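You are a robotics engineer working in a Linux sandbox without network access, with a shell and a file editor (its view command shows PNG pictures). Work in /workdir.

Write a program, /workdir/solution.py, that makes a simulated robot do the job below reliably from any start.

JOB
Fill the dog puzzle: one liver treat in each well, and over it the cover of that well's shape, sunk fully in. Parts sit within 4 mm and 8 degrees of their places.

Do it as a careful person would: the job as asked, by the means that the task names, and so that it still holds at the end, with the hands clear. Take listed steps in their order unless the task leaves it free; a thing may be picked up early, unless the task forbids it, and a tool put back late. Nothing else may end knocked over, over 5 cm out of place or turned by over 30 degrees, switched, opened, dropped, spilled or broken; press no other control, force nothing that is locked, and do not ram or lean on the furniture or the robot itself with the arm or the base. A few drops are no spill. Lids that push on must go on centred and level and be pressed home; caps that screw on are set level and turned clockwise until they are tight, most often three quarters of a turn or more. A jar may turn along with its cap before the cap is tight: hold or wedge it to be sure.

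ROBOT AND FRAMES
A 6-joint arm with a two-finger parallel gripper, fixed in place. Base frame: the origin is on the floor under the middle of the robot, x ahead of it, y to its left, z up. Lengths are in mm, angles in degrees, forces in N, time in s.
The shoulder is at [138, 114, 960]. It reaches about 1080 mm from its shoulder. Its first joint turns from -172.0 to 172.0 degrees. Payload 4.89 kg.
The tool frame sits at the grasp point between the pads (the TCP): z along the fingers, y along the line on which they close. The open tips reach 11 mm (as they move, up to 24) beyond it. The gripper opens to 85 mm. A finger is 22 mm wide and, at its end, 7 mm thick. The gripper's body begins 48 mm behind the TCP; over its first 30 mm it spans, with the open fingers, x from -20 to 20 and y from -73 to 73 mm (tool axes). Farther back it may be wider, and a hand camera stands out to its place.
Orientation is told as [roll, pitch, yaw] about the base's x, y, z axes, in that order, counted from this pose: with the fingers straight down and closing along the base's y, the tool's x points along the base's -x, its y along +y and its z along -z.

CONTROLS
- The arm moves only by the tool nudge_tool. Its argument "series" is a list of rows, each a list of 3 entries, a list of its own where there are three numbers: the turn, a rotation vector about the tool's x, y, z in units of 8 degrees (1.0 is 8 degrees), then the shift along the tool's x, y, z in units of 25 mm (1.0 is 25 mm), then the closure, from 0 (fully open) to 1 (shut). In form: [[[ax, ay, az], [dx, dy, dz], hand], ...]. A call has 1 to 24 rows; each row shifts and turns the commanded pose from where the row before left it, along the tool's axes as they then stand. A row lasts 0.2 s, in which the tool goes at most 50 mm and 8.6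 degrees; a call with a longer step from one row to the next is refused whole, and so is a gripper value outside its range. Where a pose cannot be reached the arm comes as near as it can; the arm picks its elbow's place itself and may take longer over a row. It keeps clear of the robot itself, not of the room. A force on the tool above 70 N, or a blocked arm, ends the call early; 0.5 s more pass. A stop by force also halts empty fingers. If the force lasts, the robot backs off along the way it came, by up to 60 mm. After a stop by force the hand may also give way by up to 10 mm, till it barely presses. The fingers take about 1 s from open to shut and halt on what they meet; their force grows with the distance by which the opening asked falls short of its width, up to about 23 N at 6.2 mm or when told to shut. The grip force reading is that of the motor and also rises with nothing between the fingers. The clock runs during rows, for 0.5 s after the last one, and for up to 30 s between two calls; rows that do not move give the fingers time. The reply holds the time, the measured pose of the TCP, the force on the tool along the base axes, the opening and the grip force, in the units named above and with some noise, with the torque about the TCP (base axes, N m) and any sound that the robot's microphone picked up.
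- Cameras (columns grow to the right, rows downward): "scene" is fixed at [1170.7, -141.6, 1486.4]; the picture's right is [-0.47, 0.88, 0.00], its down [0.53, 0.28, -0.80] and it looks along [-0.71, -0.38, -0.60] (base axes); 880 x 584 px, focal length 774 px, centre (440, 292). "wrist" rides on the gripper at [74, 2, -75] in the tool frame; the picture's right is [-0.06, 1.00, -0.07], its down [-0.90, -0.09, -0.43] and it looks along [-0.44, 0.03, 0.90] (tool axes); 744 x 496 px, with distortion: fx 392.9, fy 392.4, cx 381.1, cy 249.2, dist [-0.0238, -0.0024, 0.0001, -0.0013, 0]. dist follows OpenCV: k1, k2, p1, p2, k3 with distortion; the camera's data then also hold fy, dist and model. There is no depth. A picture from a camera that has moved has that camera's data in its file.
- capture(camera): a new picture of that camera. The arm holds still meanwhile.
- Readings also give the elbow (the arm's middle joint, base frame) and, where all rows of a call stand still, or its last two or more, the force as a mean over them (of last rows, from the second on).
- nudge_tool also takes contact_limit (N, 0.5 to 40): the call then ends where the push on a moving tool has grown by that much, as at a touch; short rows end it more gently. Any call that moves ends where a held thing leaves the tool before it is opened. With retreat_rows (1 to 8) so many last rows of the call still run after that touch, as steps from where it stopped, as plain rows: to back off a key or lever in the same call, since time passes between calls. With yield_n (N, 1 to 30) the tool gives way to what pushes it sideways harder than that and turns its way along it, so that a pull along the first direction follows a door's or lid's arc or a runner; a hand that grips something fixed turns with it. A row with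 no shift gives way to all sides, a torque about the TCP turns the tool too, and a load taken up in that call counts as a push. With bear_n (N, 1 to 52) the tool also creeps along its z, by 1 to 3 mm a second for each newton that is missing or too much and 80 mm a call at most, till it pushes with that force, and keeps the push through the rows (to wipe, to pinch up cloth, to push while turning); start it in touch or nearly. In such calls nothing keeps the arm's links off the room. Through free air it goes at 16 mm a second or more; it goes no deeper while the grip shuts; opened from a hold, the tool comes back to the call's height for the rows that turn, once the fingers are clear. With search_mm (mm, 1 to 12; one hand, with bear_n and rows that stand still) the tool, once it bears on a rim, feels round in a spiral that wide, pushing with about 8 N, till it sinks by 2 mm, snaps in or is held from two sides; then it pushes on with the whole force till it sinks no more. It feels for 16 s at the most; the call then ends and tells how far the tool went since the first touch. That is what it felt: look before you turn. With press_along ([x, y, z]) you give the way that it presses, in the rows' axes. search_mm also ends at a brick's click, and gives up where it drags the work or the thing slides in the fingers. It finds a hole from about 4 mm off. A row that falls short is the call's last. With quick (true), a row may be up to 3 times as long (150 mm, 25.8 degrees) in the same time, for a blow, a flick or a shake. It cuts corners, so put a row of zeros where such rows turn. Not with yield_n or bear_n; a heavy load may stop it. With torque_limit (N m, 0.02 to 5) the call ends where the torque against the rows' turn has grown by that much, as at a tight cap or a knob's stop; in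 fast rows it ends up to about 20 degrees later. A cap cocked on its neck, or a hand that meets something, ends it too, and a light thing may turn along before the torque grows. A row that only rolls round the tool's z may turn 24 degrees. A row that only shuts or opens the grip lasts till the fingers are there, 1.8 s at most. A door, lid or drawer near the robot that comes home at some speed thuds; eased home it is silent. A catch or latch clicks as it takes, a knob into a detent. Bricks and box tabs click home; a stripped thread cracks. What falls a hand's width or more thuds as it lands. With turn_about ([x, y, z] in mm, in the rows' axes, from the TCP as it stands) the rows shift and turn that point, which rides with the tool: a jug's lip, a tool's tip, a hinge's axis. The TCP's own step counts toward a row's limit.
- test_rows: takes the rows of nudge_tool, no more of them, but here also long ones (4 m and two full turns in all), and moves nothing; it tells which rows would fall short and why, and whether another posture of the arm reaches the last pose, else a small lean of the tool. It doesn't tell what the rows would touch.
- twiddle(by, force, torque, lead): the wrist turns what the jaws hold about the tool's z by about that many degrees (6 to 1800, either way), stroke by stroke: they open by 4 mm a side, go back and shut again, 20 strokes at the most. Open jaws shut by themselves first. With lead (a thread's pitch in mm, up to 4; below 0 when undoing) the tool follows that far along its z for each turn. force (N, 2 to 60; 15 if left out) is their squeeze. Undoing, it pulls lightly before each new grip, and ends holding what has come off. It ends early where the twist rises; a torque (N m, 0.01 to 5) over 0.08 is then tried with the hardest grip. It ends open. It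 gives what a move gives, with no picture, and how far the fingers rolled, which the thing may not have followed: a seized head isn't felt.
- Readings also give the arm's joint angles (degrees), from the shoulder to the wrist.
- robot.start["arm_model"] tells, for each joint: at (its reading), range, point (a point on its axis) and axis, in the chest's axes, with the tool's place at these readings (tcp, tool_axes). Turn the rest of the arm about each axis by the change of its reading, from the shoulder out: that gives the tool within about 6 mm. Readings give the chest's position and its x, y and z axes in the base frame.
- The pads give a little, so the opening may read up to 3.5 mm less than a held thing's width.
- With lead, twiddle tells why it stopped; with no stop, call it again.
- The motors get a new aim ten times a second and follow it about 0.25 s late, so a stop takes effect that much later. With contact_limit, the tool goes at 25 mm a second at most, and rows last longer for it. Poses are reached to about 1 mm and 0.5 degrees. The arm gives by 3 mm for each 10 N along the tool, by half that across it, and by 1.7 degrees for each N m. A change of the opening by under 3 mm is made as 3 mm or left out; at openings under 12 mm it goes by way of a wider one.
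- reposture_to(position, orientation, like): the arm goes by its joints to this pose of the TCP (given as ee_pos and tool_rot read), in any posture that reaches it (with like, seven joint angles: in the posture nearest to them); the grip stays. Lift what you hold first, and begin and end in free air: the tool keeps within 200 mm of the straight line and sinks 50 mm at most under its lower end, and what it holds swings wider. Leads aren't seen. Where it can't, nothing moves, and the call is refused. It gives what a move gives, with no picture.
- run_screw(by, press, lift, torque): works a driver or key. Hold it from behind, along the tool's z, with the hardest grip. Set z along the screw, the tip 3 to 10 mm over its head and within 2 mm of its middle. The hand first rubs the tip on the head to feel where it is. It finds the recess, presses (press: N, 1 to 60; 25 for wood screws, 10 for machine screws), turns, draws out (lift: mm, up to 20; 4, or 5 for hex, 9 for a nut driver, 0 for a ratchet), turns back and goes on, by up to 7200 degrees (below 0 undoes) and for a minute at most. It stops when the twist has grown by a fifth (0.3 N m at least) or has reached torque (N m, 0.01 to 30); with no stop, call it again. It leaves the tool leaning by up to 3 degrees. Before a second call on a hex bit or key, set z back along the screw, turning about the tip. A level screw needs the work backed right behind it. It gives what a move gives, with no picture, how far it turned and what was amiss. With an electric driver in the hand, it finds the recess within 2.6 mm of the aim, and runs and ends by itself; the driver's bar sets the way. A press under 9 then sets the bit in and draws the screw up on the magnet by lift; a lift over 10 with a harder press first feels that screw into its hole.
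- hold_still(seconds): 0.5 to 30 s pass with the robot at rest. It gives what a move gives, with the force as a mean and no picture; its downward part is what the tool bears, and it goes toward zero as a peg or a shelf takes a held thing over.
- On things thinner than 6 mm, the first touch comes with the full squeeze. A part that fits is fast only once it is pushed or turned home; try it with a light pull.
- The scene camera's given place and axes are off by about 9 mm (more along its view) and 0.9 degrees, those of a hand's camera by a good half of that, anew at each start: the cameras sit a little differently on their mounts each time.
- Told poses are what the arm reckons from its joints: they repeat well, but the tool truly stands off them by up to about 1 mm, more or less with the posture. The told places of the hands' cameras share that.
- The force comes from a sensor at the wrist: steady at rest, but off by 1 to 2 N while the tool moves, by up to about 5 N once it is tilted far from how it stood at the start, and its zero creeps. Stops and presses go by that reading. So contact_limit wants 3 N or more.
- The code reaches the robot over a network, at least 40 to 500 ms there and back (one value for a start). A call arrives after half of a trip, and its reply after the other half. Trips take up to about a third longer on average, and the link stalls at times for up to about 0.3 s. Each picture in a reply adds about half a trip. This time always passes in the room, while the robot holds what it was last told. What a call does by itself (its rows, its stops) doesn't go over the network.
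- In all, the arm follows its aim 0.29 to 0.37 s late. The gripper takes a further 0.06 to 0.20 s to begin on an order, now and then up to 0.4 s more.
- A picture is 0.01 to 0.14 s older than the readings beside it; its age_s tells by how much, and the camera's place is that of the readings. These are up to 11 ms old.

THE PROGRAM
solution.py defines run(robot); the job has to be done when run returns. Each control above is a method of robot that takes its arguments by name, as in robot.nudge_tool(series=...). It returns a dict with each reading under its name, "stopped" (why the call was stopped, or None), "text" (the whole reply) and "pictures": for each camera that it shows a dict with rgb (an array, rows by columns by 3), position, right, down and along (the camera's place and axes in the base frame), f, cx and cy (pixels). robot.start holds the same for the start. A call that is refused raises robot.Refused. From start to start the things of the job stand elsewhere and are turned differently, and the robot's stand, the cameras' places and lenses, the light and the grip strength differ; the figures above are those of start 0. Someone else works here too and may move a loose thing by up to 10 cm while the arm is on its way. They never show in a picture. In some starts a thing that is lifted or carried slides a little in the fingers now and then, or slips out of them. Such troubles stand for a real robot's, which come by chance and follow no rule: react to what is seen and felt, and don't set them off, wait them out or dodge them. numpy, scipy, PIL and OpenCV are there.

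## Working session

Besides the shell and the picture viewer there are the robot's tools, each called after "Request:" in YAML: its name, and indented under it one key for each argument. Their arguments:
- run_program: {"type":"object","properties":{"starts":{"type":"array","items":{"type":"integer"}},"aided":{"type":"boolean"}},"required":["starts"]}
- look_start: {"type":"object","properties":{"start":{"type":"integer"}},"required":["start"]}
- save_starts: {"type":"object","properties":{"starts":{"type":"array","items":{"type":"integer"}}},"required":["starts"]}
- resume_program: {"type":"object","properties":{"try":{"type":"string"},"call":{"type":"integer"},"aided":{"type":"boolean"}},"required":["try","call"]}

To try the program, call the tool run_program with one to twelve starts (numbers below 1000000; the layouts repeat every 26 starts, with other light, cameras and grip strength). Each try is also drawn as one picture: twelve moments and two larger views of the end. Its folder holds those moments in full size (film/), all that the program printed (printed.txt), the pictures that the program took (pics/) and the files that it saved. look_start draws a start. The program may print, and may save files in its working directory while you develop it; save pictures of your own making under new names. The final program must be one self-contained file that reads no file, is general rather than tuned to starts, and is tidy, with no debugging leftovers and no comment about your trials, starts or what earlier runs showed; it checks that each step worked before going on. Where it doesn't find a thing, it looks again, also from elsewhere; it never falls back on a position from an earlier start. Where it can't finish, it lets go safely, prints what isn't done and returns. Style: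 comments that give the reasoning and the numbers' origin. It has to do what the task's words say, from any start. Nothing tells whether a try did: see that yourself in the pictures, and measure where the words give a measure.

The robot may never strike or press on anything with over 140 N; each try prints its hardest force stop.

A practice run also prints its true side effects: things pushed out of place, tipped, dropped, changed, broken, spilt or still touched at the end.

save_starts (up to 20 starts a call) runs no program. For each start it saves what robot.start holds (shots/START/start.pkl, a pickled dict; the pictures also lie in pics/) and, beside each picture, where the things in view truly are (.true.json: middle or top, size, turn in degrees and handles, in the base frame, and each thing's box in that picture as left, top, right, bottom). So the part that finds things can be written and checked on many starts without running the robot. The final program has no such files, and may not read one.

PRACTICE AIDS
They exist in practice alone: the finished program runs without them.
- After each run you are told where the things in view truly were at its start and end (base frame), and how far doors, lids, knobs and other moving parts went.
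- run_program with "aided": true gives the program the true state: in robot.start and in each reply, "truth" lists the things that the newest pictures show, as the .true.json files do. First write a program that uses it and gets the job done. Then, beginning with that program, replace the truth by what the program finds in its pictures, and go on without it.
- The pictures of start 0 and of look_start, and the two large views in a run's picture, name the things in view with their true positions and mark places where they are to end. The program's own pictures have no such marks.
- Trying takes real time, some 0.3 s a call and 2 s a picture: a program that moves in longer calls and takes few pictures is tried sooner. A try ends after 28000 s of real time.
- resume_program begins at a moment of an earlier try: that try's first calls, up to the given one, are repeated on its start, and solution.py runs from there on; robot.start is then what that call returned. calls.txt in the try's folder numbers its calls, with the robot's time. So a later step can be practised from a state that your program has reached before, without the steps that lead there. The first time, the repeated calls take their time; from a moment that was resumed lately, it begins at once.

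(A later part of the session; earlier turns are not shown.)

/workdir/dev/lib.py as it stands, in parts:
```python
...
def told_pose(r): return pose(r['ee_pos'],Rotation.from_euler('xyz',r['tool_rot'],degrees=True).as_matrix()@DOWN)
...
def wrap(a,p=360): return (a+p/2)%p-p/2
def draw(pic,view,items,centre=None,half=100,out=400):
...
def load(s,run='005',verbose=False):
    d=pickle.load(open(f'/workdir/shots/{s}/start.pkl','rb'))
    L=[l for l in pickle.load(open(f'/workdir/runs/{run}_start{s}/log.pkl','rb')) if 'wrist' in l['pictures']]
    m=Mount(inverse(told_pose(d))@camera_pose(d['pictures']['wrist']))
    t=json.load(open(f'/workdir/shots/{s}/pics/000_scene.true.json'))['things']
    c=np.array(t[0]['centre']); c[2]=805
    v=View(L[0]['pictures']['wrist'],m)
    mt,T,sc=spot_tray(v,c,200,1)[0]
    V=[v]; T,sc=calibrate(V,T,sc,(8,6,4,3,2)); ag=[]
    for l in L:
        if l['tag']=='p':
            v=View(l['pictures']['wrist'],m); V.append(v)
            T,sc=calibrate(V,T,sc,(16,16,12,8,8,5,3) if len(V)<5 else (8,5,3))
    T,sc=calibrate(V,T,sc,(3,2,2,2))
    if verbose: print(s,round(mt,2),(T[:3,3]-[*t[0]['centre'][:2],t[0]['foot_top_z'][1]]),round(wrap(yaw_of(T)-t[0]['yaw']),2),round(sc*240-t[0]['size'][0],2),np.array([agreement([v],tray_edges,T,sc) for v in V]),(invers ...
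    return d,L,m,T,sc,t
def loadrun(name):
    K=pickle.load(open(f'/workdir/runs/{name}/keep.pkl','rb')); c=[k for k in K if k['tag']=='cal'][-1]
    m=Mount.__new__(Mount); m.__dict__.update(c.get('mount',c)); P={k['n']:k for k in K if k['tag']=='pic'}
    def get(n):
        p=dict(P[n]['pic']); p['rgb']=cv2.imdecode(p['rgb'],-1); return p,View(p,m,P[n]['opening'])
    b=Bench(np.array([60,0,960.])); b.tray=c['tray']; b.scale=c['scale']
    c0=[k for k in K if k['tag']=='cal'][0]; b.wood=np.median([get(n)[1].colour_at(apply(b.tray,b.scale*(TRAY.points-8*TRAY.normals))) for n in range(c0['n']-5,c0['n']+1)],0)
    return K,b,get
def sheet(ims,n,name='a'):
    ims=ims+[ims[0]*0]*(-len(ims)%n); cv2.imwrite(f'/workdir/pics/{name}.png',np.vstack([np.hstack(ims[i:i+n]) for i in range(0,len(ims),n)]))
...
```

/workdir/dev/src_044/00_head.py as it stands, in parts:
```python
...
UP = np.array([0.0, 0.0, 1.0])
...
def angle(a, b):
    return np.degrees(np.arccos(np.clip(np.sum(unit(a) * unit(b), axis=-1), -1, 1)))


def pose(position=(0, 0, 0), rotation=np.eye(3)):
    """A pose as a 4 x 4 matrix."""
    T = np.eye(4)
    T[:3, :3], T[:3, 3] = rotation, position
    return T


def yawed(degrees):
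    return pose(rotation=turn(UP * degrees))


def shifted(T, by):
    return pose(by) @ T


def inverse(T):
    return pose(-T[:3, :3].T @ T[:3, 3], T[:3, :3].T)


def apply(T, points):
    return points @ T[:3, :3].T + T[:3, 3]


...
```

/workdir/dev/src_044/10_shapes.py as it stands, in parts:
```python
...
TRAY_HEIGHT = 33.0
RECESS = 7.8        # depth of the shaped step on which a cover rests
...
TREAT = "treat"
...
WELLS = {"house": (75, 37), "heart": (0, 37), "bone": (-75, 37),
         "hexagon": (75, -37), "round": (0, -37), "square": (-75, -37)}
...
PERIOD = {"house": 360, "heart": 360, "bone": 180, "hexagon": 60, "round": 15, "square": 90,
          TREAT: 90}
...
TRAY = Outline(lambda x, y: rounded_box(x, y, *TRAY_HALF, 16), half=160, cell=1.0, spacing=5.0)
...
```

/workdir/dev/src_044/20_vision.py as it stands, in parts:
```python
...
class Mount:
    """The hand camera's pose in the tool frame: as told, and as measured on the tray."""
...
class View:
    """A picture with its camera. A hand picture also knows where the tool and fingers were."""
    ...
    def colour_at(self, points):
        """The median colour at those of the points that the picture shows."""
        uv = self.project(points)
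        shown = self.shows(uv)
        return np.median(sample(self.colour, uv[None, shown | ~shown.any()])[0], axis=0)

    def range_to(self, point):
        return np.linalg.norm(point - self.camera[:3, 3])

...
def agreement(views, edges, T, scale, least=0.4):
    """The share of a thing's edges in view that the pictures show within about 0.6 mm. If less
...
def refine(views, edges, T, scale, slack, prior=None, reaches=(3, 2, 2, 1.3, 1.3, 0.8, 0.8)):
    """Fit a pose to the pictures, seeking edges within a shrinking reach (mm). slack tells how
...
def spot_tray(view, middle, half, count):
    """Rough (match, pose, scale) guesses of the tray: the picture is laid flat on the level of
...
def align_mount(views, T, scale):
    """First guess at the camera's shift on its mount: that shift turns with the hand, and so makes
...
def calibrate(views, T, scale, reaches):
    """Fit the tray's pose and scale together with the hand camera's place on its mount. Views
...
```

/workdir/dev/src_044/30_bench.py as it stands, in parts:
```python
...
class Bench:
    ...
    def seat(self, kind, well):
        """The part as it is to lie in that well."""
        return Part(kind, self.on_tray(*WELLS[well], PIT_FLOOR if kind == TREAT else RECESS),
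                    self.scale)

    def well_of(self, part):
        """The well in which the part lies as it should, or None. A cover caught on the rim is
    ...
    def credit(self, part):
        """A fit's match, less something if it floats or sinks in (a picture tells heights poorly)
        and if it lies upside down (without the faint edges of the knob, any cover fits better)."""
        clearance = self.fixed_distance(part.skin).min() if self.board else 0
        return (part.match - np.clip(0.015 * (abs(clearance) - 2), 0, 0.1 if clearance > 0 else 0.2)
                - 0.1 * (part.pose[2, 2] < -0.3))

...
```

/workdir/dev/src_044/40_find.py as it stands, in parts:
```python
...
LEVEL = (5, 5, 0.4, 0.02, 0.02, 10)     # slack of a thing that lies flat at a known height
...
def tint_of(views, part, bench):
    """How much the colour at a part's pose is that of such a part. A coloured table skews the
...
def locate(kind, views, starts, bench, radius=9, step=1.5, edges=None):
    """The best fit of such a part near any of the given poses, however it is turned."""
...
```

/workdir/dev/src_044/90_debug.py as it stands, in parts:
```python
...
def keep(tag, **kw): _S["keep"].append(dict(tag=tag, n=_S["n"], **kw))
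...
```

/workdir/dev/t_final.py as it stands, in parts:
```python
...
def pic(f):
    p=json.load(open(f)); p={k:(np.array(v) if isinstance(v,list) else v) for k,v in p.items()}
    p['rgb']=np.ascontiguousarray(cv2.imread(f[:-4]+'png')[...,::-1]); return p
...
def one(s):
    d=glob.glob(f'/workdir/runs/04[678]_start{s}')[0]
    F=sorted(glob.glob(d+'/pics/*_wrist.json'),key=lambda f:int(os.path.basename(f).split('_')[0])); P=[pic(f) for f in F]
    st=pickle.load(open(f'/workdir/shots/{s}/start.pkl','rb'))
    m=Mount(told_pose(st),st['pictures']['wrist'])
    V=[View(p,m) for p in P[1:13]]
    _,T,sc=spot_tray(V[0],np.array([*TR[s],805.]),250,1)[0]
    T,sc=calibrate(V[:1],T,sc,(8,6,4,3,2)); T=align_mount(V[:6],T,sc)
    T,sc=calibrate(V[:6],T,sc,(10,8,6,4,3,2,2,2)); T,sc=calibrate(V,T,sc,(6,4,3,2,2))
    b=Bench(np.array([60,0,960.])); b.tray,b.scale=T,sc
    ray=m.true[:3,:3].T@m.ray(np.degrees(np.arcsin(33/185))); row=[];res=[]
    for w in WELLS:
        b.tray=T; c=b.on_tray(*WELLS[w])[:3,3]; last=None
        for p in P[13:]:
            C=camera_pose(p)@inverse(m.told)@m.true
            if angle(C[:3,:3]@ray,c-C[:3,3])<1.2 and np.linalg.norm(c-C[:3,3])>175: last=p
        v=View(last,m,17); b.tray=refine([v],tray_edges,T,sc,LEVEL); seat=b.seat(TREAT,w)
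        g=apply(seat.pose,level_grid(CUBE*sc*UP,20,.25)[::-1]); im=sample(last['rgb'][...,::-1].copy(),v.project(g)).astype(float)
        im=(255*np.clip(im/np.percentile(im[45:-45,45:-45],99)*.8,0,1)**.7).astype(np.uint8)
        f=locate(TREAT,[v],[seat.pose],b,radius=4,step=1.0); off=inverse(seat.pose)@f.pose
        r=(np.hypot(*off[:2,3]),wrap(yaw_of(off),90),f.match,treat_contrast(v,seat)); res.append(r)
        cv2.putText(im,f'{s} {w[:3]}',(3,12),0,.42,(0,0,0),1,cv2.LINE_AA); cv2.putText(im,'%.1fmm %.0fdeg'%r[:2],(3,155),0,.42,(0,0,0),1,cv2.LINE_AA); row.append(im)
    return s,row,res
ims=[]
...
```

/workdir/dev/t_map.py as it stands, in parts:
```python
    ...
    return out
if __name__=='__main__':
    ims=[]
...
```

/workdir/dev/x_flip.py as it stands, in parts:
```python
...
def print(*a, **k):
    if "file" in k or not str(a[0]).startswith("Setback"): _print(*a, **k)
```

```bash
cd /workdir/dev
cat > t_cov.py <<'EOF'
exec(open('/workdir/dev/lib.py').read())
# tray, bone, heart, house, square, round, hexagon: true end poses as told by the runs
E={19:"440 -634 796 -178 520 -670 821 -178 441 -671 821 -179 362 -679 821 -178 517 -592 821 4 438 -594 821 -89 359 -598 821 -58",
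20:"632 329 796 -68 639 412 819 -68 665 343 819 -68 698 275 819 -68 570 384 819 -68 598 316 819 -44 627 246 819 172",
21:"742 -410 798 179 819 -450 823 0 742 -447 823 177 664 -450 823 179 821 -373 823 88 743 -372 823 127 666 -371 823 59",
22:"548 -630 795 -173 626 -657 818 7 552 -665 818 -173 480 -679 818 -173 618 -584 818 98 543 -594 818 86 470 -603 818 -173",
23:"708 -525 782 -168 790 -547 805 12 715 -559 805 -169 642 -580 805 -168 775 -474 805 12 701 -489 805 -118 627 -504 805 71",
24:"549 -653 792 -169 630 -675 816 -169 556 -688 816 -170 483 -708 816 -169 617 -602 816 101 542 -617 816 -167 467 -632 816 11",
25:"632 -586 793 -177 709 -619 816 -177 634 -621 816 -177 560 -630 816 -177 705 -546 816 94 630 -550 816 -2 557 -553 816 -177",
3003:"438 -710 791 175 510 -755 815 175 435 -745 815 174 359 -744 815 175 517 -679 815 174 441 -672 815 -6 366 -665 815 -125",
3017:"665 -590 789 -171 745 -615 813 9 671 -624 813 -172 598 -642 813 -171 734 -542 813 99 660 -554 813 -89 585 -566 813 -51",
3021:"328 -823 786 167 388 -874 808 -13 320 -855 808 167 251 -843 808 167 405 -805 808 -12 336 -789 808 50 268 -773 808 48",
3026:"590 -512 779 177 659 -552 801 177 589 -546 801 177 517 -547 801 178 662 -480 801 176 592 -477 801 -84 521 -473 801 57",
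3028:"465 -685 796 173 533 -729 819 -7 461 -718 819 172 390 -715 819 171 542 -659 819 84 470 -649 819 106 399 -641 819 173"}
if os.path.exists('more_ends.py'): exec(open('more_ends.py').read())
for s,t in E.items():
    a=np.array(t.split(),float).reshape(7,4)
    sc=json.load(open(f'/workdir/shots/{s}/pics/000_scene.true.json'))['things'][0]['size'][0]/240
    T=pose(a[0,:3])@yawed(a[0,3]); r=[]
    for k,row in zip('bone heart house square round hexagon'.split(),a[1:]):
        p=apply(inverse(T),row[:3])-sc*np.array([WELLS[k][0],WELLS[k][1]+{'heart':-1.9,'house':3.45}.get(k,0),TRAY_HEIGHT/2-RECESS+15])
        r.append((np.hypot(*p[:2]),abs(p[2]),0 if k=='round' else abs(wrap(row[3]-a[0,3],PERIOD[k]))))
    print(s,'worst aside %.1f mm, height %.1f mm, turn %.0f deg'%tuple(np.max(r,0)))
EOF
python3 t_cov.py; grep -B22 -A3 "fingers missed" ../runs/045_start13/log.txt | cut -c1-330 | grep -v " shut "; grep -B4 "fingers missed" ../runs/045_start13/log.txt | cut -c1-120
```

```text
19 worst aside 1.2 mm, height 0.0 mm, turn 2 deg
20 worst aside 1.2 mm, height 0.5 mm, turn 0 deg
21 worst aside 1.0 mm, height 0.5 mm, turn 2 deg
22 worst aside 0.9 mm, height 0.5 mm, turn 1 deg
23 worst aside 1.4 mm, height 0.9 mm, turn 1 deg
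24 worst aside 1.3 mm, height 0.0 mm, turn 1 deg
25 worst aside 1.2 mm, height 0.5 mm, turn 1 deg
3003 worst aside 1.1 mm, height 0.1 mm, turn 1 deg
3017 worst aside 1.0 mm, height 0.3 mm, turn 1 deg
3021 worst aside 1.6 mm, height 0.2 mm, turn 1 deg
3026 worst aside 1.4 mm, height 0.6 mm, turn 1 deg
3028 worst aside 1.4 mm, height 0.3 mm, turn 2 deg
 170 c90 p31 pit bone 2.07 TRUE [-0.40 0.40 -0.10] dy-16 t0
 170 c90 p31 result TRUE [-0.40 0.40 -0.10] dy-16 t0
 177 c93 p32 part treat 0.85 0.85 0.77 <706.9 -702.6 763.0 y0.9 t0.0> TRUE [0.10 -0.40 -0.10] dy-2 t0 1 1
 181 c95 p33 part treat 0.85 0.85 0.30 <706.7 -702.5 763.2 y0.0 t0.0> TRUE [0.30 -0.50 -0.30] dy-1 t0 2 2
 181 c95 p33 grip 14.40 16.28 <704.4 -702.5 799.9 y-180.0 t18.0> [-59.47 74.12 25.06 108.55 74.56 -58.20] 7.46
 187 c96 p33 at [0.57 -0.86 -0.49] [0.09 0.10 -0.17]
 207 c113 p33 SETBACK the fingers missed the treat 23.90
 230 c127 p39 track 0.85 <0.4 -0.3 -0.2 y0.1 t0.0> [0.42 0.07]
 230 c127 p39 survey False [<442.0 -657.9 774.7 y175.0 t0.0> [234.00 134.00]] [hea 0.69 [0.90 0.20 -0.70] dy0 t0] [rou 0.67 [0.40 -0.20 -0.90] dy0 t0] [bon 0.66 [-0.20 -0.50 -0.00] dy-0 t0] [hou 0.66 [-0.00 -1.00 -0.60] dy-0 t0] [hex 0.65 [0.40 -0.70 -0.30] dy0 t0] [squ 0.64 [0.90 -0.50 -0.10] dy-0 t0] [tre 0.83 [0.00 0.20 0.30]
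 255 c131 p40 part treat 0.83 0.83 0.84 <786.5 -665.4 762.8 y-7.0 t0.0> TRUE [-0.50 0.40 0.10] dy-1 t0 1 1
 202 c109 p33 shut 3.22 0.00 [-0.20 -0.10 1.00]
 203 c110 p33 shut -6.58 0.10 [-0.40 -0.10 1.20]
 205 c111 p33 shut 3.22 0.00 [-0.60 0.00 0.90]
 206 c112 p33 shut -7.08 0.10 [-0.20 -0.20 1.20]
 207 c113 p33 SETBACK the fingers missed the treat 23.90
```

Request:
run_program:
  starts: [4004,4006,4007,4008,4010,4011]

```text
start 4004: the program ran to its end; ended at 528 s after 254 calls; force stops 0; side effects: none; picture: runs/050_start4004/film.png
truly, at the start (base frame, mm): dog puzzle middle [459.0, -620.0, 791.0], turned -176.0 degrees; liver treat middle [733.0, -516.0, 770.0], turned 49.0 degrees; liver treat middle [402.0, -485.0, 782.0], turned -93.0 degrees; liver treat middle [659.0, -642.0, 782.0], turned -118.0 degrees; liver treat middle [506.0, -432.0, 770.0], turned -144.0 degrees; liver treat middle [210.0, -562.0, 770.0], turned -70.0 degrees; liver treat middle [381.0, -510.0, 782.0], turned -36.0 degrees; bone cover middle [279.0, -395.0, 777.0], turned 47.0 degrees; heart cover middle [643.0, -405.0, 777.0], turned 94.0 degrees; house cover middle [462.0, -753.0, 777.0], turned -176.0 degrees; square cover middle [695.0, -730.0, 785.0], turned 96.0 degrees; round cover middle [247.0, -631.0, 790.0], turned -27.0 degrees; hexagon cover middle [727.0, -447.0, 777.0], turned 24.0 degrees; treat board middle [467.0, -585.0, 767.0], turned 180.0 degrees; orange half middle [121.0, -619.0, 787.0], turned -108.0 degrees; fruit plate middle [85.0, -627.0, 771.0], turned -108.0 degrees
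truly, at the end (base frame, mm): dog puzzle middle [459.0, -620.0, 791.0], turned -176.0 degrees; bone cover middle [541.0, -655.0, 816.0], turned 4.0 degrees; heart cover middle [461.0, -657.0, 816.0], turned -176.0 degrees; house cover middle [382.0, -668.0, 816.0], turned -177.0 degrees; square cover middle [536.0, -575.0, 816.0], turned 94.0 degrees; round cover middle [456.0, -580.0, 816.0], turned -4.0 degrees; hexagon cover middle [376.0, -585.0, 816.0], turned 5.0 degrees; treat board middle [467.0, -585.0, 767.0], turned 180.0 degrees; orange half middle [121.0, -619.0, 787.0], turned -108.0 degrees; fruit plate middle [85.0, -627.0, 771.0], turned -108.0 degrees; orange half middle [59.0, -599.0, 787.0], turned -108.0 degrees
truly, parts that move: wire bail turns from 0 (shut) to 115 (open) degrees: 0 at the start, 0 to 0 on the way, 0 at the end
Setback: the well can't be reached with this grip.
Done: each well holds a treat and is closed by its cover.

start 4006: the program ran to its end; ended at 450 s after 234 calls; force stops 0; side effects: none; picture: runs/050_start4006/film.png
truly, at the start (base frame, mm): dog puzzle middle [564.0, -558.0, 782.0], turned -179.0 degrees; liver treat middle [632.0, -402.0, 774.0], turned 27.0 degrees; liver treat middle [775.0, -528.0, 774.0], turned -24.0 degrees; liver treat middle [445.0, -437.0, 774.0], turned -48.0 degrees; liver treat middle [502.0, -421.0, 774.0], turned 4.0 degrees; liver treat middle [551.0, -454.0, 774.0], turned 44.0 degrees; liver treat middle [586.0, -403.0, 774.0], turned -23.0 degrees; bone cover middle [269.0, -475.0, 774.0], turned 43.0 degrees; heart cover middle [817.0, -455.0, 768.0], turned -47.0 degrees; house cover middle [398.0, -691.0, 780.0], turned -151.0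 degrees; square cover middle [841.0, -590.0, 768.0], turned -102.0 degrees; round cover middle [300.0, -612.0, 774.0], turned -39.0 degrees; hexagon cover middle [704.0, -316.0, 768.0], turned -26.0 degrees; orange half middle [123.0, -594.0, 781.0], turned -27.0 degrees; orange half middle [159.0, -652.0, 781.0], turned -27.0 degrees; fruit plate middle [124.0, -633.0, 765.0], turned -27.0 degrees
truly, at the end (base frame, mm): dog puzzle middle [564.0, -558.0, 782.0], turned -179.0 degrees; bone cover middle [635.0, -592.0, 804.0], turned 1.0 degrees; heart cover middle [565.0, -591.0, 804.0], turned -179.0 degrees; house cover middle [495.0, -599.0, 804.0], turned -179.0 degrees; square cover middle [633.0, -522.0, 804.0], turned -89.0 degrees; round cover middle [563.0, -523.0, 804.0], turned -19.0 degrees; hexagon cover middle [493.0, -525.0, 804.0], turned -59.0 degrees; orange half middle [123.0, -594.0, 781.0], turned -27.0 degrees; orange half middle [159.0, -652.0, 781.0], turned -27.0 degrees; fruit plate middle [124.0, -633.0, 765.0], turned -27.0 degrees; orange half middle [91.0, -654.0, 781.0], turned -27.0 degrees
truly, parts that move: wire bail turns from 0 (shut) to 115 (open) degrees: 0 at the start, 0 to 0 on the way, 0 at the end
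Done: each well holds a treat and is closed by its cover.

start 4007: the program ran to its end; ended at 562 s after 284 calls; force stops 0; side effects: none; picture: runs/050_start4007/film.png
truly, at the start (base frame, mm): dog puzzle middle [594.0, -575.0, 788.0], turned -160.0 degrees; liver treat middle [796.0, -467.0, 779.0], turned 153.0 degrees; liver treat middle [525.0, -416.0, 767.0], turned 71.0 degrees; liver treat middle [484.0, -485.0, 779.0], turned -164.0 degrees; liver treat middle [560.0, -462.0, 779.0], turned -111.0 degrees; liver treat middle [613.0, -397.0, 767.0], turned 129.0 degrees; liver treat middle [418.0, -434.0, 767.0], turned -6.0 degrees; bone cover middle [288.0, -494.0, 782.0], turned -99.0 degrees; heart cover middle [715.0, -331.0, 774.0], turned -88.0 degrees; house cover middle [381.0, -669.0, 786.0], turned -112.0 degrees; square cover middle [384.0, -561.0, 786.0], turned -55.0 degrees; round cover middle [824.0, -604.0, 786.0], turned 122.0 degrees; hexagon cover middle [758.0, -425.0, 786.0], turned -79.0 degrees; orange half middle [163.0, -689.0, 785.0], turned -67.0 degrees; orange half middle [223.0, -664.0, 785.0], turned -67.0 degrees; fruit plate middle [200.0, -694.0, 769.0], turned -67.0 degrees
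truly, at the end (base frame, mm): dog puzzle middle [595.0, -575.0, 788.0], turned -160.0 degrees; bone cover middle [678.0, -584.0, 812.0], turned 20.0 degrees; heart cover middle [607.0, -607.0, 812.0], turned -160.0 degrees; house cover middle [537.0, -638.0, 812.0], turned -161.0 degrees; square cover middle [653.0, -514.0, 812.0], turned -70.0 degrees; round cover middle [582.0, -540.0, 812.0], turned 108.0 degrees; hexagon cover middle [511.0, -565.0, 812.0], turned -100.0 degrees; orange half middle [163.0, -689.0, 785.0], turned -67.0 degrees; orange half middle [223.0, -664.0, 785.0], turned -67.0 degrees; fruit plate middle [200.0, -694.0, 769.0], turned -67.0 degrees; orange half middle [215.0, -729.0, 785.0], turned -67.0 degrees; cup of rice middle [64.0, -785.0, 785.0], turned -54.0 degrees; walnut middle [-158.0, -692.0, 782.0], turned 166.0 degrees; walnut middle [-147.0, -731.0, 782.0], turned 46.0 degrees; nut bowl middle [-164.0, -715.0, 780.0], turned -44.0 degrees; walnut middle [-187.0, -721.0, 782.0], turned -74.0 degrees
truly, parts that move: wire bail turns from 0 (shut) to 115 (open) degrees: 0 at the start, 0 to 0 on the way, 0 at the end
Setback: the hexagon cover is not sunk in.
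Done: each well holds a treat and is closed by its cover.

start 4008: the program ran to its end; ended at 512 s after 251 calls; force stops 0; side effects: none; picture: runs/050_start4008/film.png
truly, at the start (base frame, mm): dog puzzle middle [401.0, -790.0, 790.0], turned 176.0 degrees; liver treat middle [628.0, -794.0, 781.0], turned -54.0 degrees; liver treat middle [480.0, -626.0, 781.0], turned -10.0 degrees; liver treat middle [461.0, -674.0, 781.0], turned 89.0 degrees; liver treat middle [324.0, -609.0, 781.0], turned -65.0 degrees; liver treat middle [269.0, -573.0, 769.0], turned 169.0 degrees; liver treat middle [416.0, -623.0, 781.0], turned -15.0 degrees; bone cover middle [207.0, -585.0, 788.0], turned 18.0 degrees; heart cover middle [212.0, -702.0, 788.0], turned 35.0 degrees; house cover middle [167.0, -795.0, 788.0], turned 165.0 degrees; square cover middle [625.0, -733.0, 788.0], turned -86.0 degrees; round cover middle [620.0, -866.0, 788.0], turned -149.0 degrees; hexagon cover middle [608.0, -586.0, 776.0], turned 26.0 degrees; treat board middle [398.0, -745.0, 766.0], turned 171.0 degrees
truly, at the end (base frame, mm): dog puzzle middle [401.0, -790.0, 790.0], turned 176.0 degrees; bone cover middle [478.0, -835.0, 815.0], turned -4.0 degrees; heart cover middle [399.0, -827.0, 815.0], turned 176.0 degrees; house cover middle [319.0, -829.0, 815.0], turned 176.0 degrees; square cover middle [485.0, -757.0, 815.0], turned -94.0 degrees; round cover middle [404.0, -751.0, 815.0], turned -159.0 degrees; hexagon cover middle [324.0, -745.0, 815.0], turned -4.0 degrees; treat board middle [398.0, -745.0, 766.0], turned 171.0 degrees
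Done: each well holds a treat and is closed by its cover.

start 4010: the program ran to its end; ended at 562 s after 261 calls; force stops 0; side effects: none; picture: runs/050_start4010/film.png
truly, at the start (base frame, mm): dog puzzle middle [537.0, -649.0, 785.0], turned -162.0 degrees; liver treat middle [651.0, -484.0, 775.0], turned 61.0 degrees; liver treat middle [347.0, -662.0, 775.0], turned 177.0 degrees; liver treat middle [527.0, -469.0, 763.0], turned -122.0 degrees; liver treat middle [543.0, -533.0, 775.0], turned -149.0 degrees; liver treat middle [392.0, -493.0, 763.0], turned -179.0 degrees; liver treat middle [542.0, -492.0, 775.0], turned 126.0 degrees; bone cover middle [300.0, -490.0, 776.0], turned 175.0 degrees; heart cover middle [787.0, -574.0, 783.0], turned 146.0 degrees; house cover middle [323.0, -715.0, 783.0], turned 34.0 degrees; square cover middle [815.0, -657.0, 779.0], turned 133.0 degrees; round cover middle [280.0, -655.0, 777.0], turned 161.0 degrees; hexagon cover middle [738.0, -444.0, 779.0], turned 81.0 degrees; orange half middle [160.0, -684.0, 780.0], turned -57.0 degrees; orange half middle [106.0, -719.0, 780.0], turned -58.0 degrees; fruit plate middle [143.0, -717.0, 765.0], turned -58.0 degrees
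truly, at the end (base frame, mm): dog puzzle middle [537.0, -650.0, 785.0], turned -162.0 degrees; bone cover middle [626.0, -663.0, 810.0], turned -162.0 degrees; heart cover middle [548.0, -686.0, 810.0], turned -163.0 degrees; house cover middle [474.0, -716.0, 810.0], turned -162.0 degrees; square cover middle [602.0, -587.0, 810.0], turned 107.0 degrees; round cover middle [526.0, -612.0, 810.0], turned -175.0 degrees; hexagon cover middle [448.0, -637.0, 810.0], turned 18.0 degrees; orange half middle [160.0, -684.0, 780.0], turned -57.0 degrees; orange half middle [106.0, -719.0, 780.0], turned -58.0 degrees; fruit plate middle [143.0, -717.0, 765.0], turned -58.0 degrees; orange half middle [163.0, -749.0, 780.0], turned -58.0 degrees; walnut middle [-167.0, -720.0, 777.0], turned 115.0 degrees; cup of rice middle [-68.0, -808.0, 781.0], turned -131.0 degrees; walnut middle [-208.0, -717.0, 777.0], turned -125.0 degrees; nut bowl middle [-189.0, -730.0, 775.0], turned -95.0 degrees; walnut middle [-191.0, -754.0, 777.0], turned -5.0 degrees
truly, parts that move: wire bail turns from 0 (shut) to 115 (open) degrees: 0 at the start, 0 to 0 on the way, 0 at the end
Setback: the well can't be reached with this grip.
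Done: each well holds a treat and is closed by its cover.

start 4011: the program ran to its end; ended at 482 s after 246 calls; force stops 0; side effects: none; picture: runs/050_start4011/film.png
truly, at the start (base frame, mm): dog puzzle middle [565.0, -552.0, 788.0], turned -174.0 degrees; liver treat middle [805.0, -513.0, 780.0], turned 95.0 degrees; liver treat middle [434.0, -461.0, 780.0], turned 22.0 degrees; liver treat middle [553.0, -419.0, 780.0], turned -97.0 degrees; liver treat middle [494.0, -396.0, 767.0], turned 176.0 degrees; liver treat middle [386.0, -606.0, 780.0], turned -95.0 degrees; liver treat middle [334.0, -574.0, 780.0], turned 160.0 degrees; bone cover middle [368.0, -405.0, 782.0], turned 150.0 degrees; heart cover middle [796.0, -434.0, 786.0], turned 20.0 degrees; house cover middle [478.0, -713.0, 774.0], turned -118.0 degrees; square cover middle [782.0, -655.0, 786.0], turned -74.0 degrees; round cover middle [396.0, -537.0, 786.0], turned -158.0 degrees; hexagon cover middle [766.0, -346.0, 774.0], turned 85.0 degrees; orange half middle [129.0, -582.0, 786.0], turned -61.0 degrees; orange half middle [186.0, -550.0, 786.0], turned -61.0 degrees; fruit plate middle [167.0, -583.0, 770.0], turned -61.0 degrees
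truly, at the end (base frame, mm): dog puzzle middle [565.0, -552.0, 788.0], turned -174.0 degrees; bone cover middle [641.0, -581.0, 811.0], turned -174.0 degrees; heart cover middle [569.0, -586.0, 811.0], turned -174.0 degrees; house cover middle [498.0, -599.0, 811.0], turned -174.0 degrees; square cover middle [634.0, -509.0, 811.0], turned -84.0 degrees; round cover middle [561.0, -516.0, 811.0], turned -139.0 degrees; hexagon cover middle [489.0, -524.0, 811.0], turned 66.0 degrees; orange half middle [129.0, -582.0, 786.0], turned -61.0 degrees; orange half middle [186.0, -550.0, 786.0], turned -61.0 degrees; fruit plate middle [167.0, -583.0, 770.0], turned -61.0 degrees; orange half middle [185.0, -616.0, 786.0], turned -61.0 degrees; cup of rice middle [6.0, -666.0, 785.0], turned -60.0 degrees; walnut middle [-169.0, -598.0, 782.0], turned 164.0 degrees; walnut middle [-159.0, -636.0, 782.0], turned 44.0 degrees; nut bowl middle [-175.0, -620.0, 780.0], turned -46.0 degrees; walnut middle [-198.0, -626.0, 782.0], turned -76.0 degrees
truly, parts that move: wire bail turns from 0 (shut) to 115 (open) degrees: 0 at the start, 0 to 0 on the way, 0 at the end
Done: each well holds a treat and is closed by its cover.
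```

Request:
save_starts:
  starts: [4004,4006,4007,4008,4010,4011]

```text
shots/4004: start.pkl, pics/000_scene.true.json, pics/000_wrist.true.json
shots/4006: start.pkl, pics/000_scene.true.json, pics/000_wrist.true.json
shots/4007: start.pkl, pics/000_scene.true.json, pics/000_wrist.true.json
shots/4008: start.pkl, pics/000_scene.true.json, pics/000_wrist.true.json
shots/4010: start.pkl, pics/000_scene.true.json, pics/000_wrist.true.json
shots/4011: start.pkl, pics/000_scene.true.json, pics/000_wrist.true.json
```

```bash
cd /workdir/dev && cat > more_ends.py <<'EOF'
E={4004:"459 -620 791 -176 541 -655 816 4 461 -657 816 -176 382 -668 816 -177 536 -575 816 94 456 -580 816 -4 376 -585 816 5",
4006:"564 -558 782 -179 635 -592 804 1 565 -591 804 -179 495 -599 804 -179 633 -522 804 -89 563 -523 804 -19 493 -525 804 -59",
4007:"595 -575 788 -160 678 -584 812 20 607 -607 812 -160 537 -638 812 -161 653 -514 812 -70 582 -540 812 108 511 -565 812 -100",
4008:"401 -790 790 176 478 -835 815 -4 399 -827 815 176 319 -829 815 176 485 -757 815 -94 404 -751 815 -159 324 -745 815 -4",
4010:"537 -650 785 -162 626 -663 810 -162 548 -686 810 -163 474 -716 810 -162 602 -587 810 107 526 -612 810 -175 448 -637 810 18",
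4011:"565 -552 788 -174 641 -581 811 -174 569 -586 811 -174 498 -599 811 -174 634 -509 811 -84 561 -516 811 -139 489 -524 811 66"}
EOF
python3 - <<'EOF'
import cv2,glob,os,numpy as np
F=sorted(glob.glob('/workdir/runs/050_start4007/pics/*_wrist.png')); print(len(F))
sel=F[-32:-12]; ims=[]
for f in sel:
    im=cv2.resize(cv2.imread(f),None,fx=.4,fy=.4,interpolation=cv2.INTER_AREA); cv2.putText(im,os.path.basename(f)[:3],(4,14),0,.5,(0,255,255)); ims.append(im)
cv2.imwrite('/workdir/pics/c.png',np.vstack([np.hstack(ims[i:i+5]) for i in range(0,20,5)]))
EOF
```

```text
96
```

View /workdir/pics/c.png

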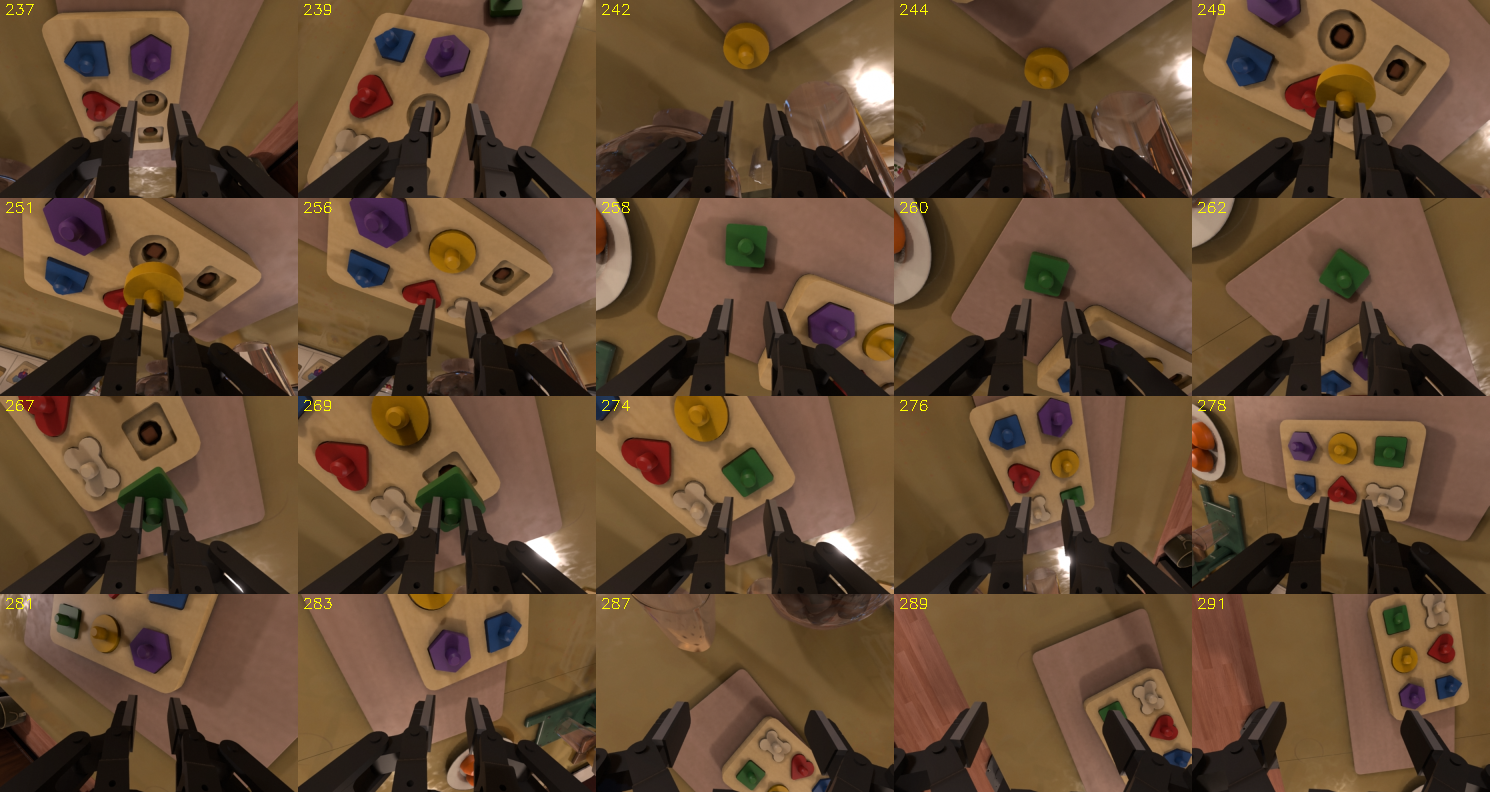

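```bash
cd /workdir/dev && python3 t_cov.py && sed -e "s/^TR=.*/TR={4004:(459,-620),4006:(564,-558),4007:(594,-575),4008:(401,-790),4010:(537,-649),4011:(565,-552)}/" -e "s/04\[678\]/050/" -e "s/%3.0f m/%5.1f m/" t_final.py > t_final2.py && timeout 500 python3 t_final2.py && sed -e "s/^TR=.*/TR={3017:(665,-589),3028:(465,-685)}/" -e "s/%3.0f m/%5.1f m/" -e '/^sheet/d' t_final.py > t_final3.py; python3 t_final3.py 2>&1 | tail -2
```

```text
4004 worst aside 1.4 mm, height 0.4 mm, turn 1 deg
4006 worst aside 2.0 mm, height 0.2 mm, turn 0 deg
4007 worst aside 1.5 mm, height 0.2 mm, turn 1 deg
4008 worst aside 1.7 mm, height 0.3 mm, turn 0 deg
4010 worst aside 1.3 mm, height 0.5 mm, turn 1 deg
4011 worst aside 1.4 mm, height 0.0 mm, turn 0 deg
4004 0.5   0.4 m0.50 c1.9 | 0.4   3.9 m0.76 c1.9 | 1.4   1.4 m0.77 c2.1 | 0.8   2.2 m0.82 c2.0 | 0.3   1.1 m0.79 c2.0 | 1.3   2.2 m0.81 c2.0
4006 1.0   0.3 m0.90 c2.0 | 3.6  -0.1 m0.60 c2.0 | 0.6  -1.1 m0.66 c2.0 | 1.8  -1.6 m0.88 c1.9 | 1.3  -1.3 m0.90 c2.0 | 1.1   3.1 m0.91 c2.1
4007 0.3   1.3 m0.62 c1.9 | 1.0   6.2 m0.69 c2.1 | 1.3   2.5 m0.86 c2.2 | 0.5   0.6 m0.88 c2.2 | 0.5  -0.3 m0.85 c2.3 | 1.5   3.0 m0.86 c2.3
4008 1.3  -1.0 m0.59 c2.1 | 0.2   0.3 m0.71 c2.4 | 1.1  -0.9 m0.63 c2.2 | 2.0  -6.7 m0.89 c2.1 | 1.6  -8.7 m0.88 c2.2 | 1.3   0.8 m0.68 c2.2
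4010 0.5  -1.5 m0.66 c1.7 | 1.6  -2.1 m0.83 c1.8 | 2.4   3.6 m0.68 c1.6 | 2.1   9.7 m0.81 c1.7 | 1.5  -0.0 m0.80 c1.8 | 1.8  -3.5 m0.77 c1.7
4011 1.3   7.6 m0.81 c1.8 | 2.3   7.1 m0.84 c1.8 | 1.4  -3.1 m0.86 c1.8 | 0.6   0.1 m0.89 c1.9 | 1.1  -0.3 m0.87 c1.9 | 2.0  -5.8 m0.81 c1.7
python3.13: can't open file '/workdir/dev/t_final3.py': [Errno 2] No such file or directoryTraceback (most recent call last):
  File "/workdir/dev/t_final2.py", line 34, in <module>
    sheet(ims[:36],6,'a'); sheet(ims[36:],6,'b')
                           ~~~~~^^^^^^^^^^^^^^^^
  File "<string>", line 44, in sheet
IndexError: list index out of range
```

```bash
cd /workdir/dev && cp ../pics/a.png ../pics/pits3.png && cat > t_4007.py <<'EOF'
exec(open('t_final.py').read().split('TR=')[0])
def setup(s,run,xy):
    d=glob.glob(f'/workdir/runs/{run}_start{s}')[0]
    F=sorted(glob.glob(d+'/pics/*_wrist.json')); P={int(os.path.basename(f)[:3]):pic(f) for f in F}; L=list(P.values())
    st=pickle.load(open(f'/workdir/shots/{s}/start.pkl','rb')); m=Mount(told_pose(st),st['pictures']['wrist'])
    V=[View(p,m) for p in L[1:13]]
    _,T,sc=spot_tray(V[0],np.array([*xy,805.]),250,1)[0]
    T,sc=calibrate(V[:1],T,sc,(8,6,4,3,2)); T=align_mount(V[:6],T,sc)
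    T,sc=calibrate(V[:6],T,sc,(10,8,6,4,3,2,2,2)); T,sc=calibrate(V,T,sc,(6,4,3,2,2))
    b=Bench(np.array([60,0,960.])); b.tray,b.scale=T,sc
    b.wood=np.median([v.colour_at(apply(b.tray,b.scale*(TRAY.points-8*TRAY.normals))) for v in V[:6]],0)
    return P,m,b
if __name__=='__main__':
    P,m,b=setup(4007,'050',(594,-575)); print([n for n in P if n>215]); b.covered=set(WELLS); w='hexagon'; ims=[]
    N=list(P); i=N.index(237)
    for ns in ([N[i-1]],[237,239],[276,278],[281,283],N[-2:]):
        V=[View(P[n],m,25) for n in ns]; b.tray=refine(V,b.tray_edges,b.tray,b.scale,LEVEL); seat=b.seat(w,w).pose
        for e in (partial(sunk_edges,name=w),None):
            f=locate(w,V,[seat,shifted(seat,RECESS*UP)],b,radius=6,edges=e)
            print(ns,'sunk' if e else 'free',fmt(f.match),fmt(inverse(seat)@f.pose),b.well_of(f),'at seat',fmt(agreement(V,partial(sunk_edges,name=w),seat,b.scale)))
        for n,v in zip(ns,V):
            if n in (276,278): continue
            im=draw(P[n],v,[],apply(seat,12*UP),half=45*v.focal[0]/v.range_to(seat[:3,3]),out=260); cv2.putText(im,str(n),(4,14),0,.5,(0,0,0)); ims.append(im)
    sheet(ims,4)
EOF
python3 t_4007.py
```

```text
[218, 220, 222, 228, 230, 235, 237, 239, 242, 244, 249, 251, 256, 258, 260, 262, 267, 269, 274, 276, 278, 281, 283, 287, 289, 291, 293, 295, 297, 300, 303, 308, 310, 314, 316, 318, 321, 323]
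[235] sunk 0.81 <-0.2 0.3 5.6 y0.4 t7.7> None at seat 0.51
[235] free 0.80 <-0.0 -0.1 6.1 y0.3 t7.3> None at seat 0.51
[237, 239] sunk 0.57 <-0.4 1.1 2.7 y0.5 t6.8> None at seat 0.41
[237, 239] free 0.70 <-0.6 1.5 3.5 y0.1 t8.1> None at seat 0.41
[276, 278] sunk 0.61 <-0.3 1.1 3.3 y-0.2 t7.1> None at seat 0.41
[276, 278] free 0.66 <-0.3 1.2 3.3 y-0.4 t7.5> None at seat 0.41
[281, 283] sunk 0.49 <-0.8 1.0 2.8 y0.3 t4.5> None at seat 0.43
[281, 283] free 0.70 <-0.8 1.5 3.7 y0.1 t7.8> None at seat 0.43
[321, 323] sunk 0.62 <-0.2 0.1 0.1 y0.9 t0.3> hexagon at seat 0.61
[321, 323] free 0.54 <-0.3 0.1 0.1 y0.5 t0.2> hexagon at seat 0.61
```

View /workdir/pics/a.png

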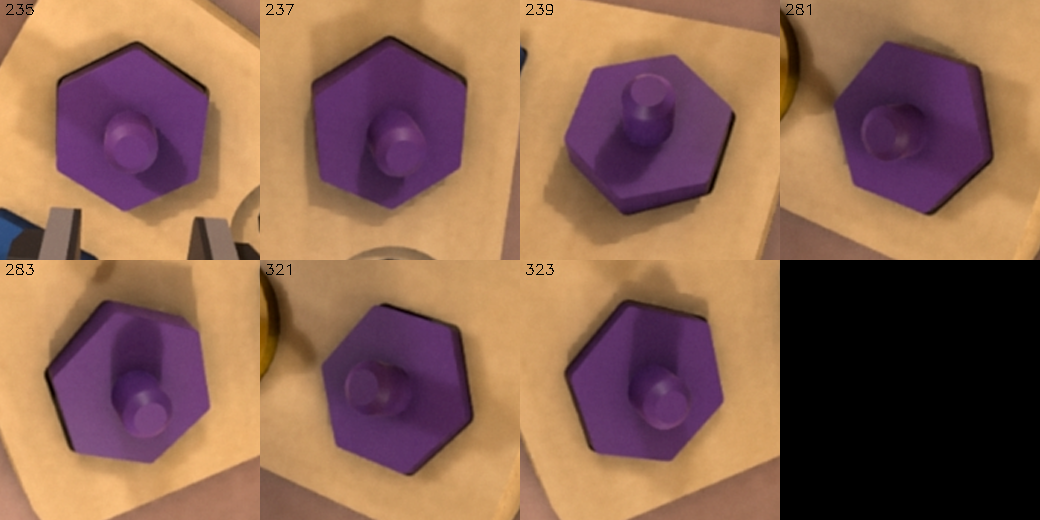

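```bash
cd /workdir && cat runs/050_start4007/printed.txt; sed -n 196,222p runs/050_start4007/calls.txt | tr '\n' ';'
```

```text
Setback: the hexagon cover is not sunk in.
Done: each well holds a treat and is closed by its cover.
196 400.8 s nudge_tool;197 403.1 s nudge_tool;198 404.6 s nudge_tool;199 406.4 s nudge_tool;200 406.4 s capture;201 409.7 s nudge_tool;202 409.8 s capture;203 413.2 s nudge_tool;204 413.3 s capture;205 418.2 s nudge_tool;206 418.3 s capture;207 420.8 s nudge_tool;208 420.8 s capture;209 425.7 s nudge_tool;210 427.0 s nudge_tool;211 428.7 s nudge_tool;212 431.4 s nudge_tool;213 431.5 s capture;214 433.9 s nudge_tool;215 433.9 s capture;216 438.1 s nudge_tool;217 439.4 s nudge_tool;218 441.1 s nudge_tool;219 441.2 s capture;220 444.2 s nudge_tool;221 444.3 s capture;222 446.6 s nudge_tool;
```

```bash
cd /workdir/dev && cat > t_check2.py <<'EOF'
exec(open('/workdir/dev/lib.py').read())
from multiprocessing import Pool
def fits(w,V,b):
    seat=b.seat(w,w).pose; r=[]
    for e in (partial(sunk_edges,name=w),None):
        f=locate(w,V,[seat,shifted(seat,RECESS*UP)],b,radius=6,edges=e); off=inverse(seat)@f.pose
        r.append((f.match,b.credit(f),tint_of(V,f,b),np.hypot(*off[:2,3]),off[2,3],angle(off[:3,2],UP)))
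    return r
def one(r):
    K,b,get=loadrun(r); out=[]; b.board=[k for k in K if k['tag']=='survey'][-1]['board']
    A=[k for k in K if k['tag']=='after' and k['kind']!=TREAT]
    for k in A:
        b.tray=k['tray']; out.append((r,k['well'],1,fits(k['well'],[get(k['n']+1)[1]],b)))
    n=max(k['n'] for k in K if k['tag']=='pic')
    if n==A[-1]['n']+3:
        V=[get(i)[1] for i in (n-1,n)]; b.covered=set(WELLS); b.tray=refine(V,b.tray_edges,b.tray,b.scale,LEVEL)
        out+=[(r,w,2,fits(w,V,b)) for w in WELLS]
    return out
R=[os.path.basename(os.path.dirname(f)) for g in ('045','041','031') for f in sorted(glob.glob(f'/workdir/runs/{g}_*/keep.pkl'))]
with Pool(2) as p: O=sum(p.map(one,R),[])
pickle.dump(O,open('check2.pkl','wb'))
EOF
timeout 570 python3 t_check2.py; cat > t_check3.py <<'EOF'
import pickle,numpy as np
np.set_printoptions(suppress=True,precision=2,linewidth=200)
O=pickle.load(open('check2.pkl','rb'))
for n in (1,2):
    S=[o for o in O if o[2]==n]; A=np.array([o[3] for o in S]); best=A[np.arange(len(A)),A[:,:,1].argmax(1)]
    print('views',n,len(A),'free wins',(A[:,1,1]>A[:,0,1]).sum())
    for name,B in (('sunk',A[:,0]),('free',A[:,1]),('best',best)):
        print(' ',name,'|z|',np.percentile(abs(B[:,4]),[50,90,99,100]),'tilt',np.percentile(B[:,5],[50,90,99,100]),'fail 2.5/5:',((abs(B[:,4])>2.5)|(B[:,5]>5)).sum(),'2/4:',((abs(B[:,4])>2)|(B[:,5]>4)).sum())
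EOF
python3 t_check3.py
```

```text
views 1 120 free wins 11
  sunk |z| [0.92 2.59 6.05 6.24] tilt [0.49 1.13 2.04 2.39] fail 2.5/5: 14 2/4: 24
  free |z| [0.89 3.5  6.05 6.24] tilt [0.63 1.75 3.31 3.72] fail 2.5/5: 21 2/4: 32
  best |z| [1.03 2.69 6.05 6.24] tilt [0.52 1.29 3.17 3.72] fail 2.5/5: 17 2/4: 26
views 2 90 free wins 0
  sunk |z| [0.31 0.88 1.17 1.51] tilt [0.56 1.32 4.25 4.43] fail 2.5/5: 0 2/4: 2
  free |z| [0.35 4.62 6.07 6.59] tilt [0.63 1.28 2.24 2.99] fail 2.5/5: 10 2/4: 10
  best |z| [0.31 0.88 1.17 1.51] tilt [0.56 1.32 4.25 4.43] fail 2.5/5: 0 2/4: 2
```

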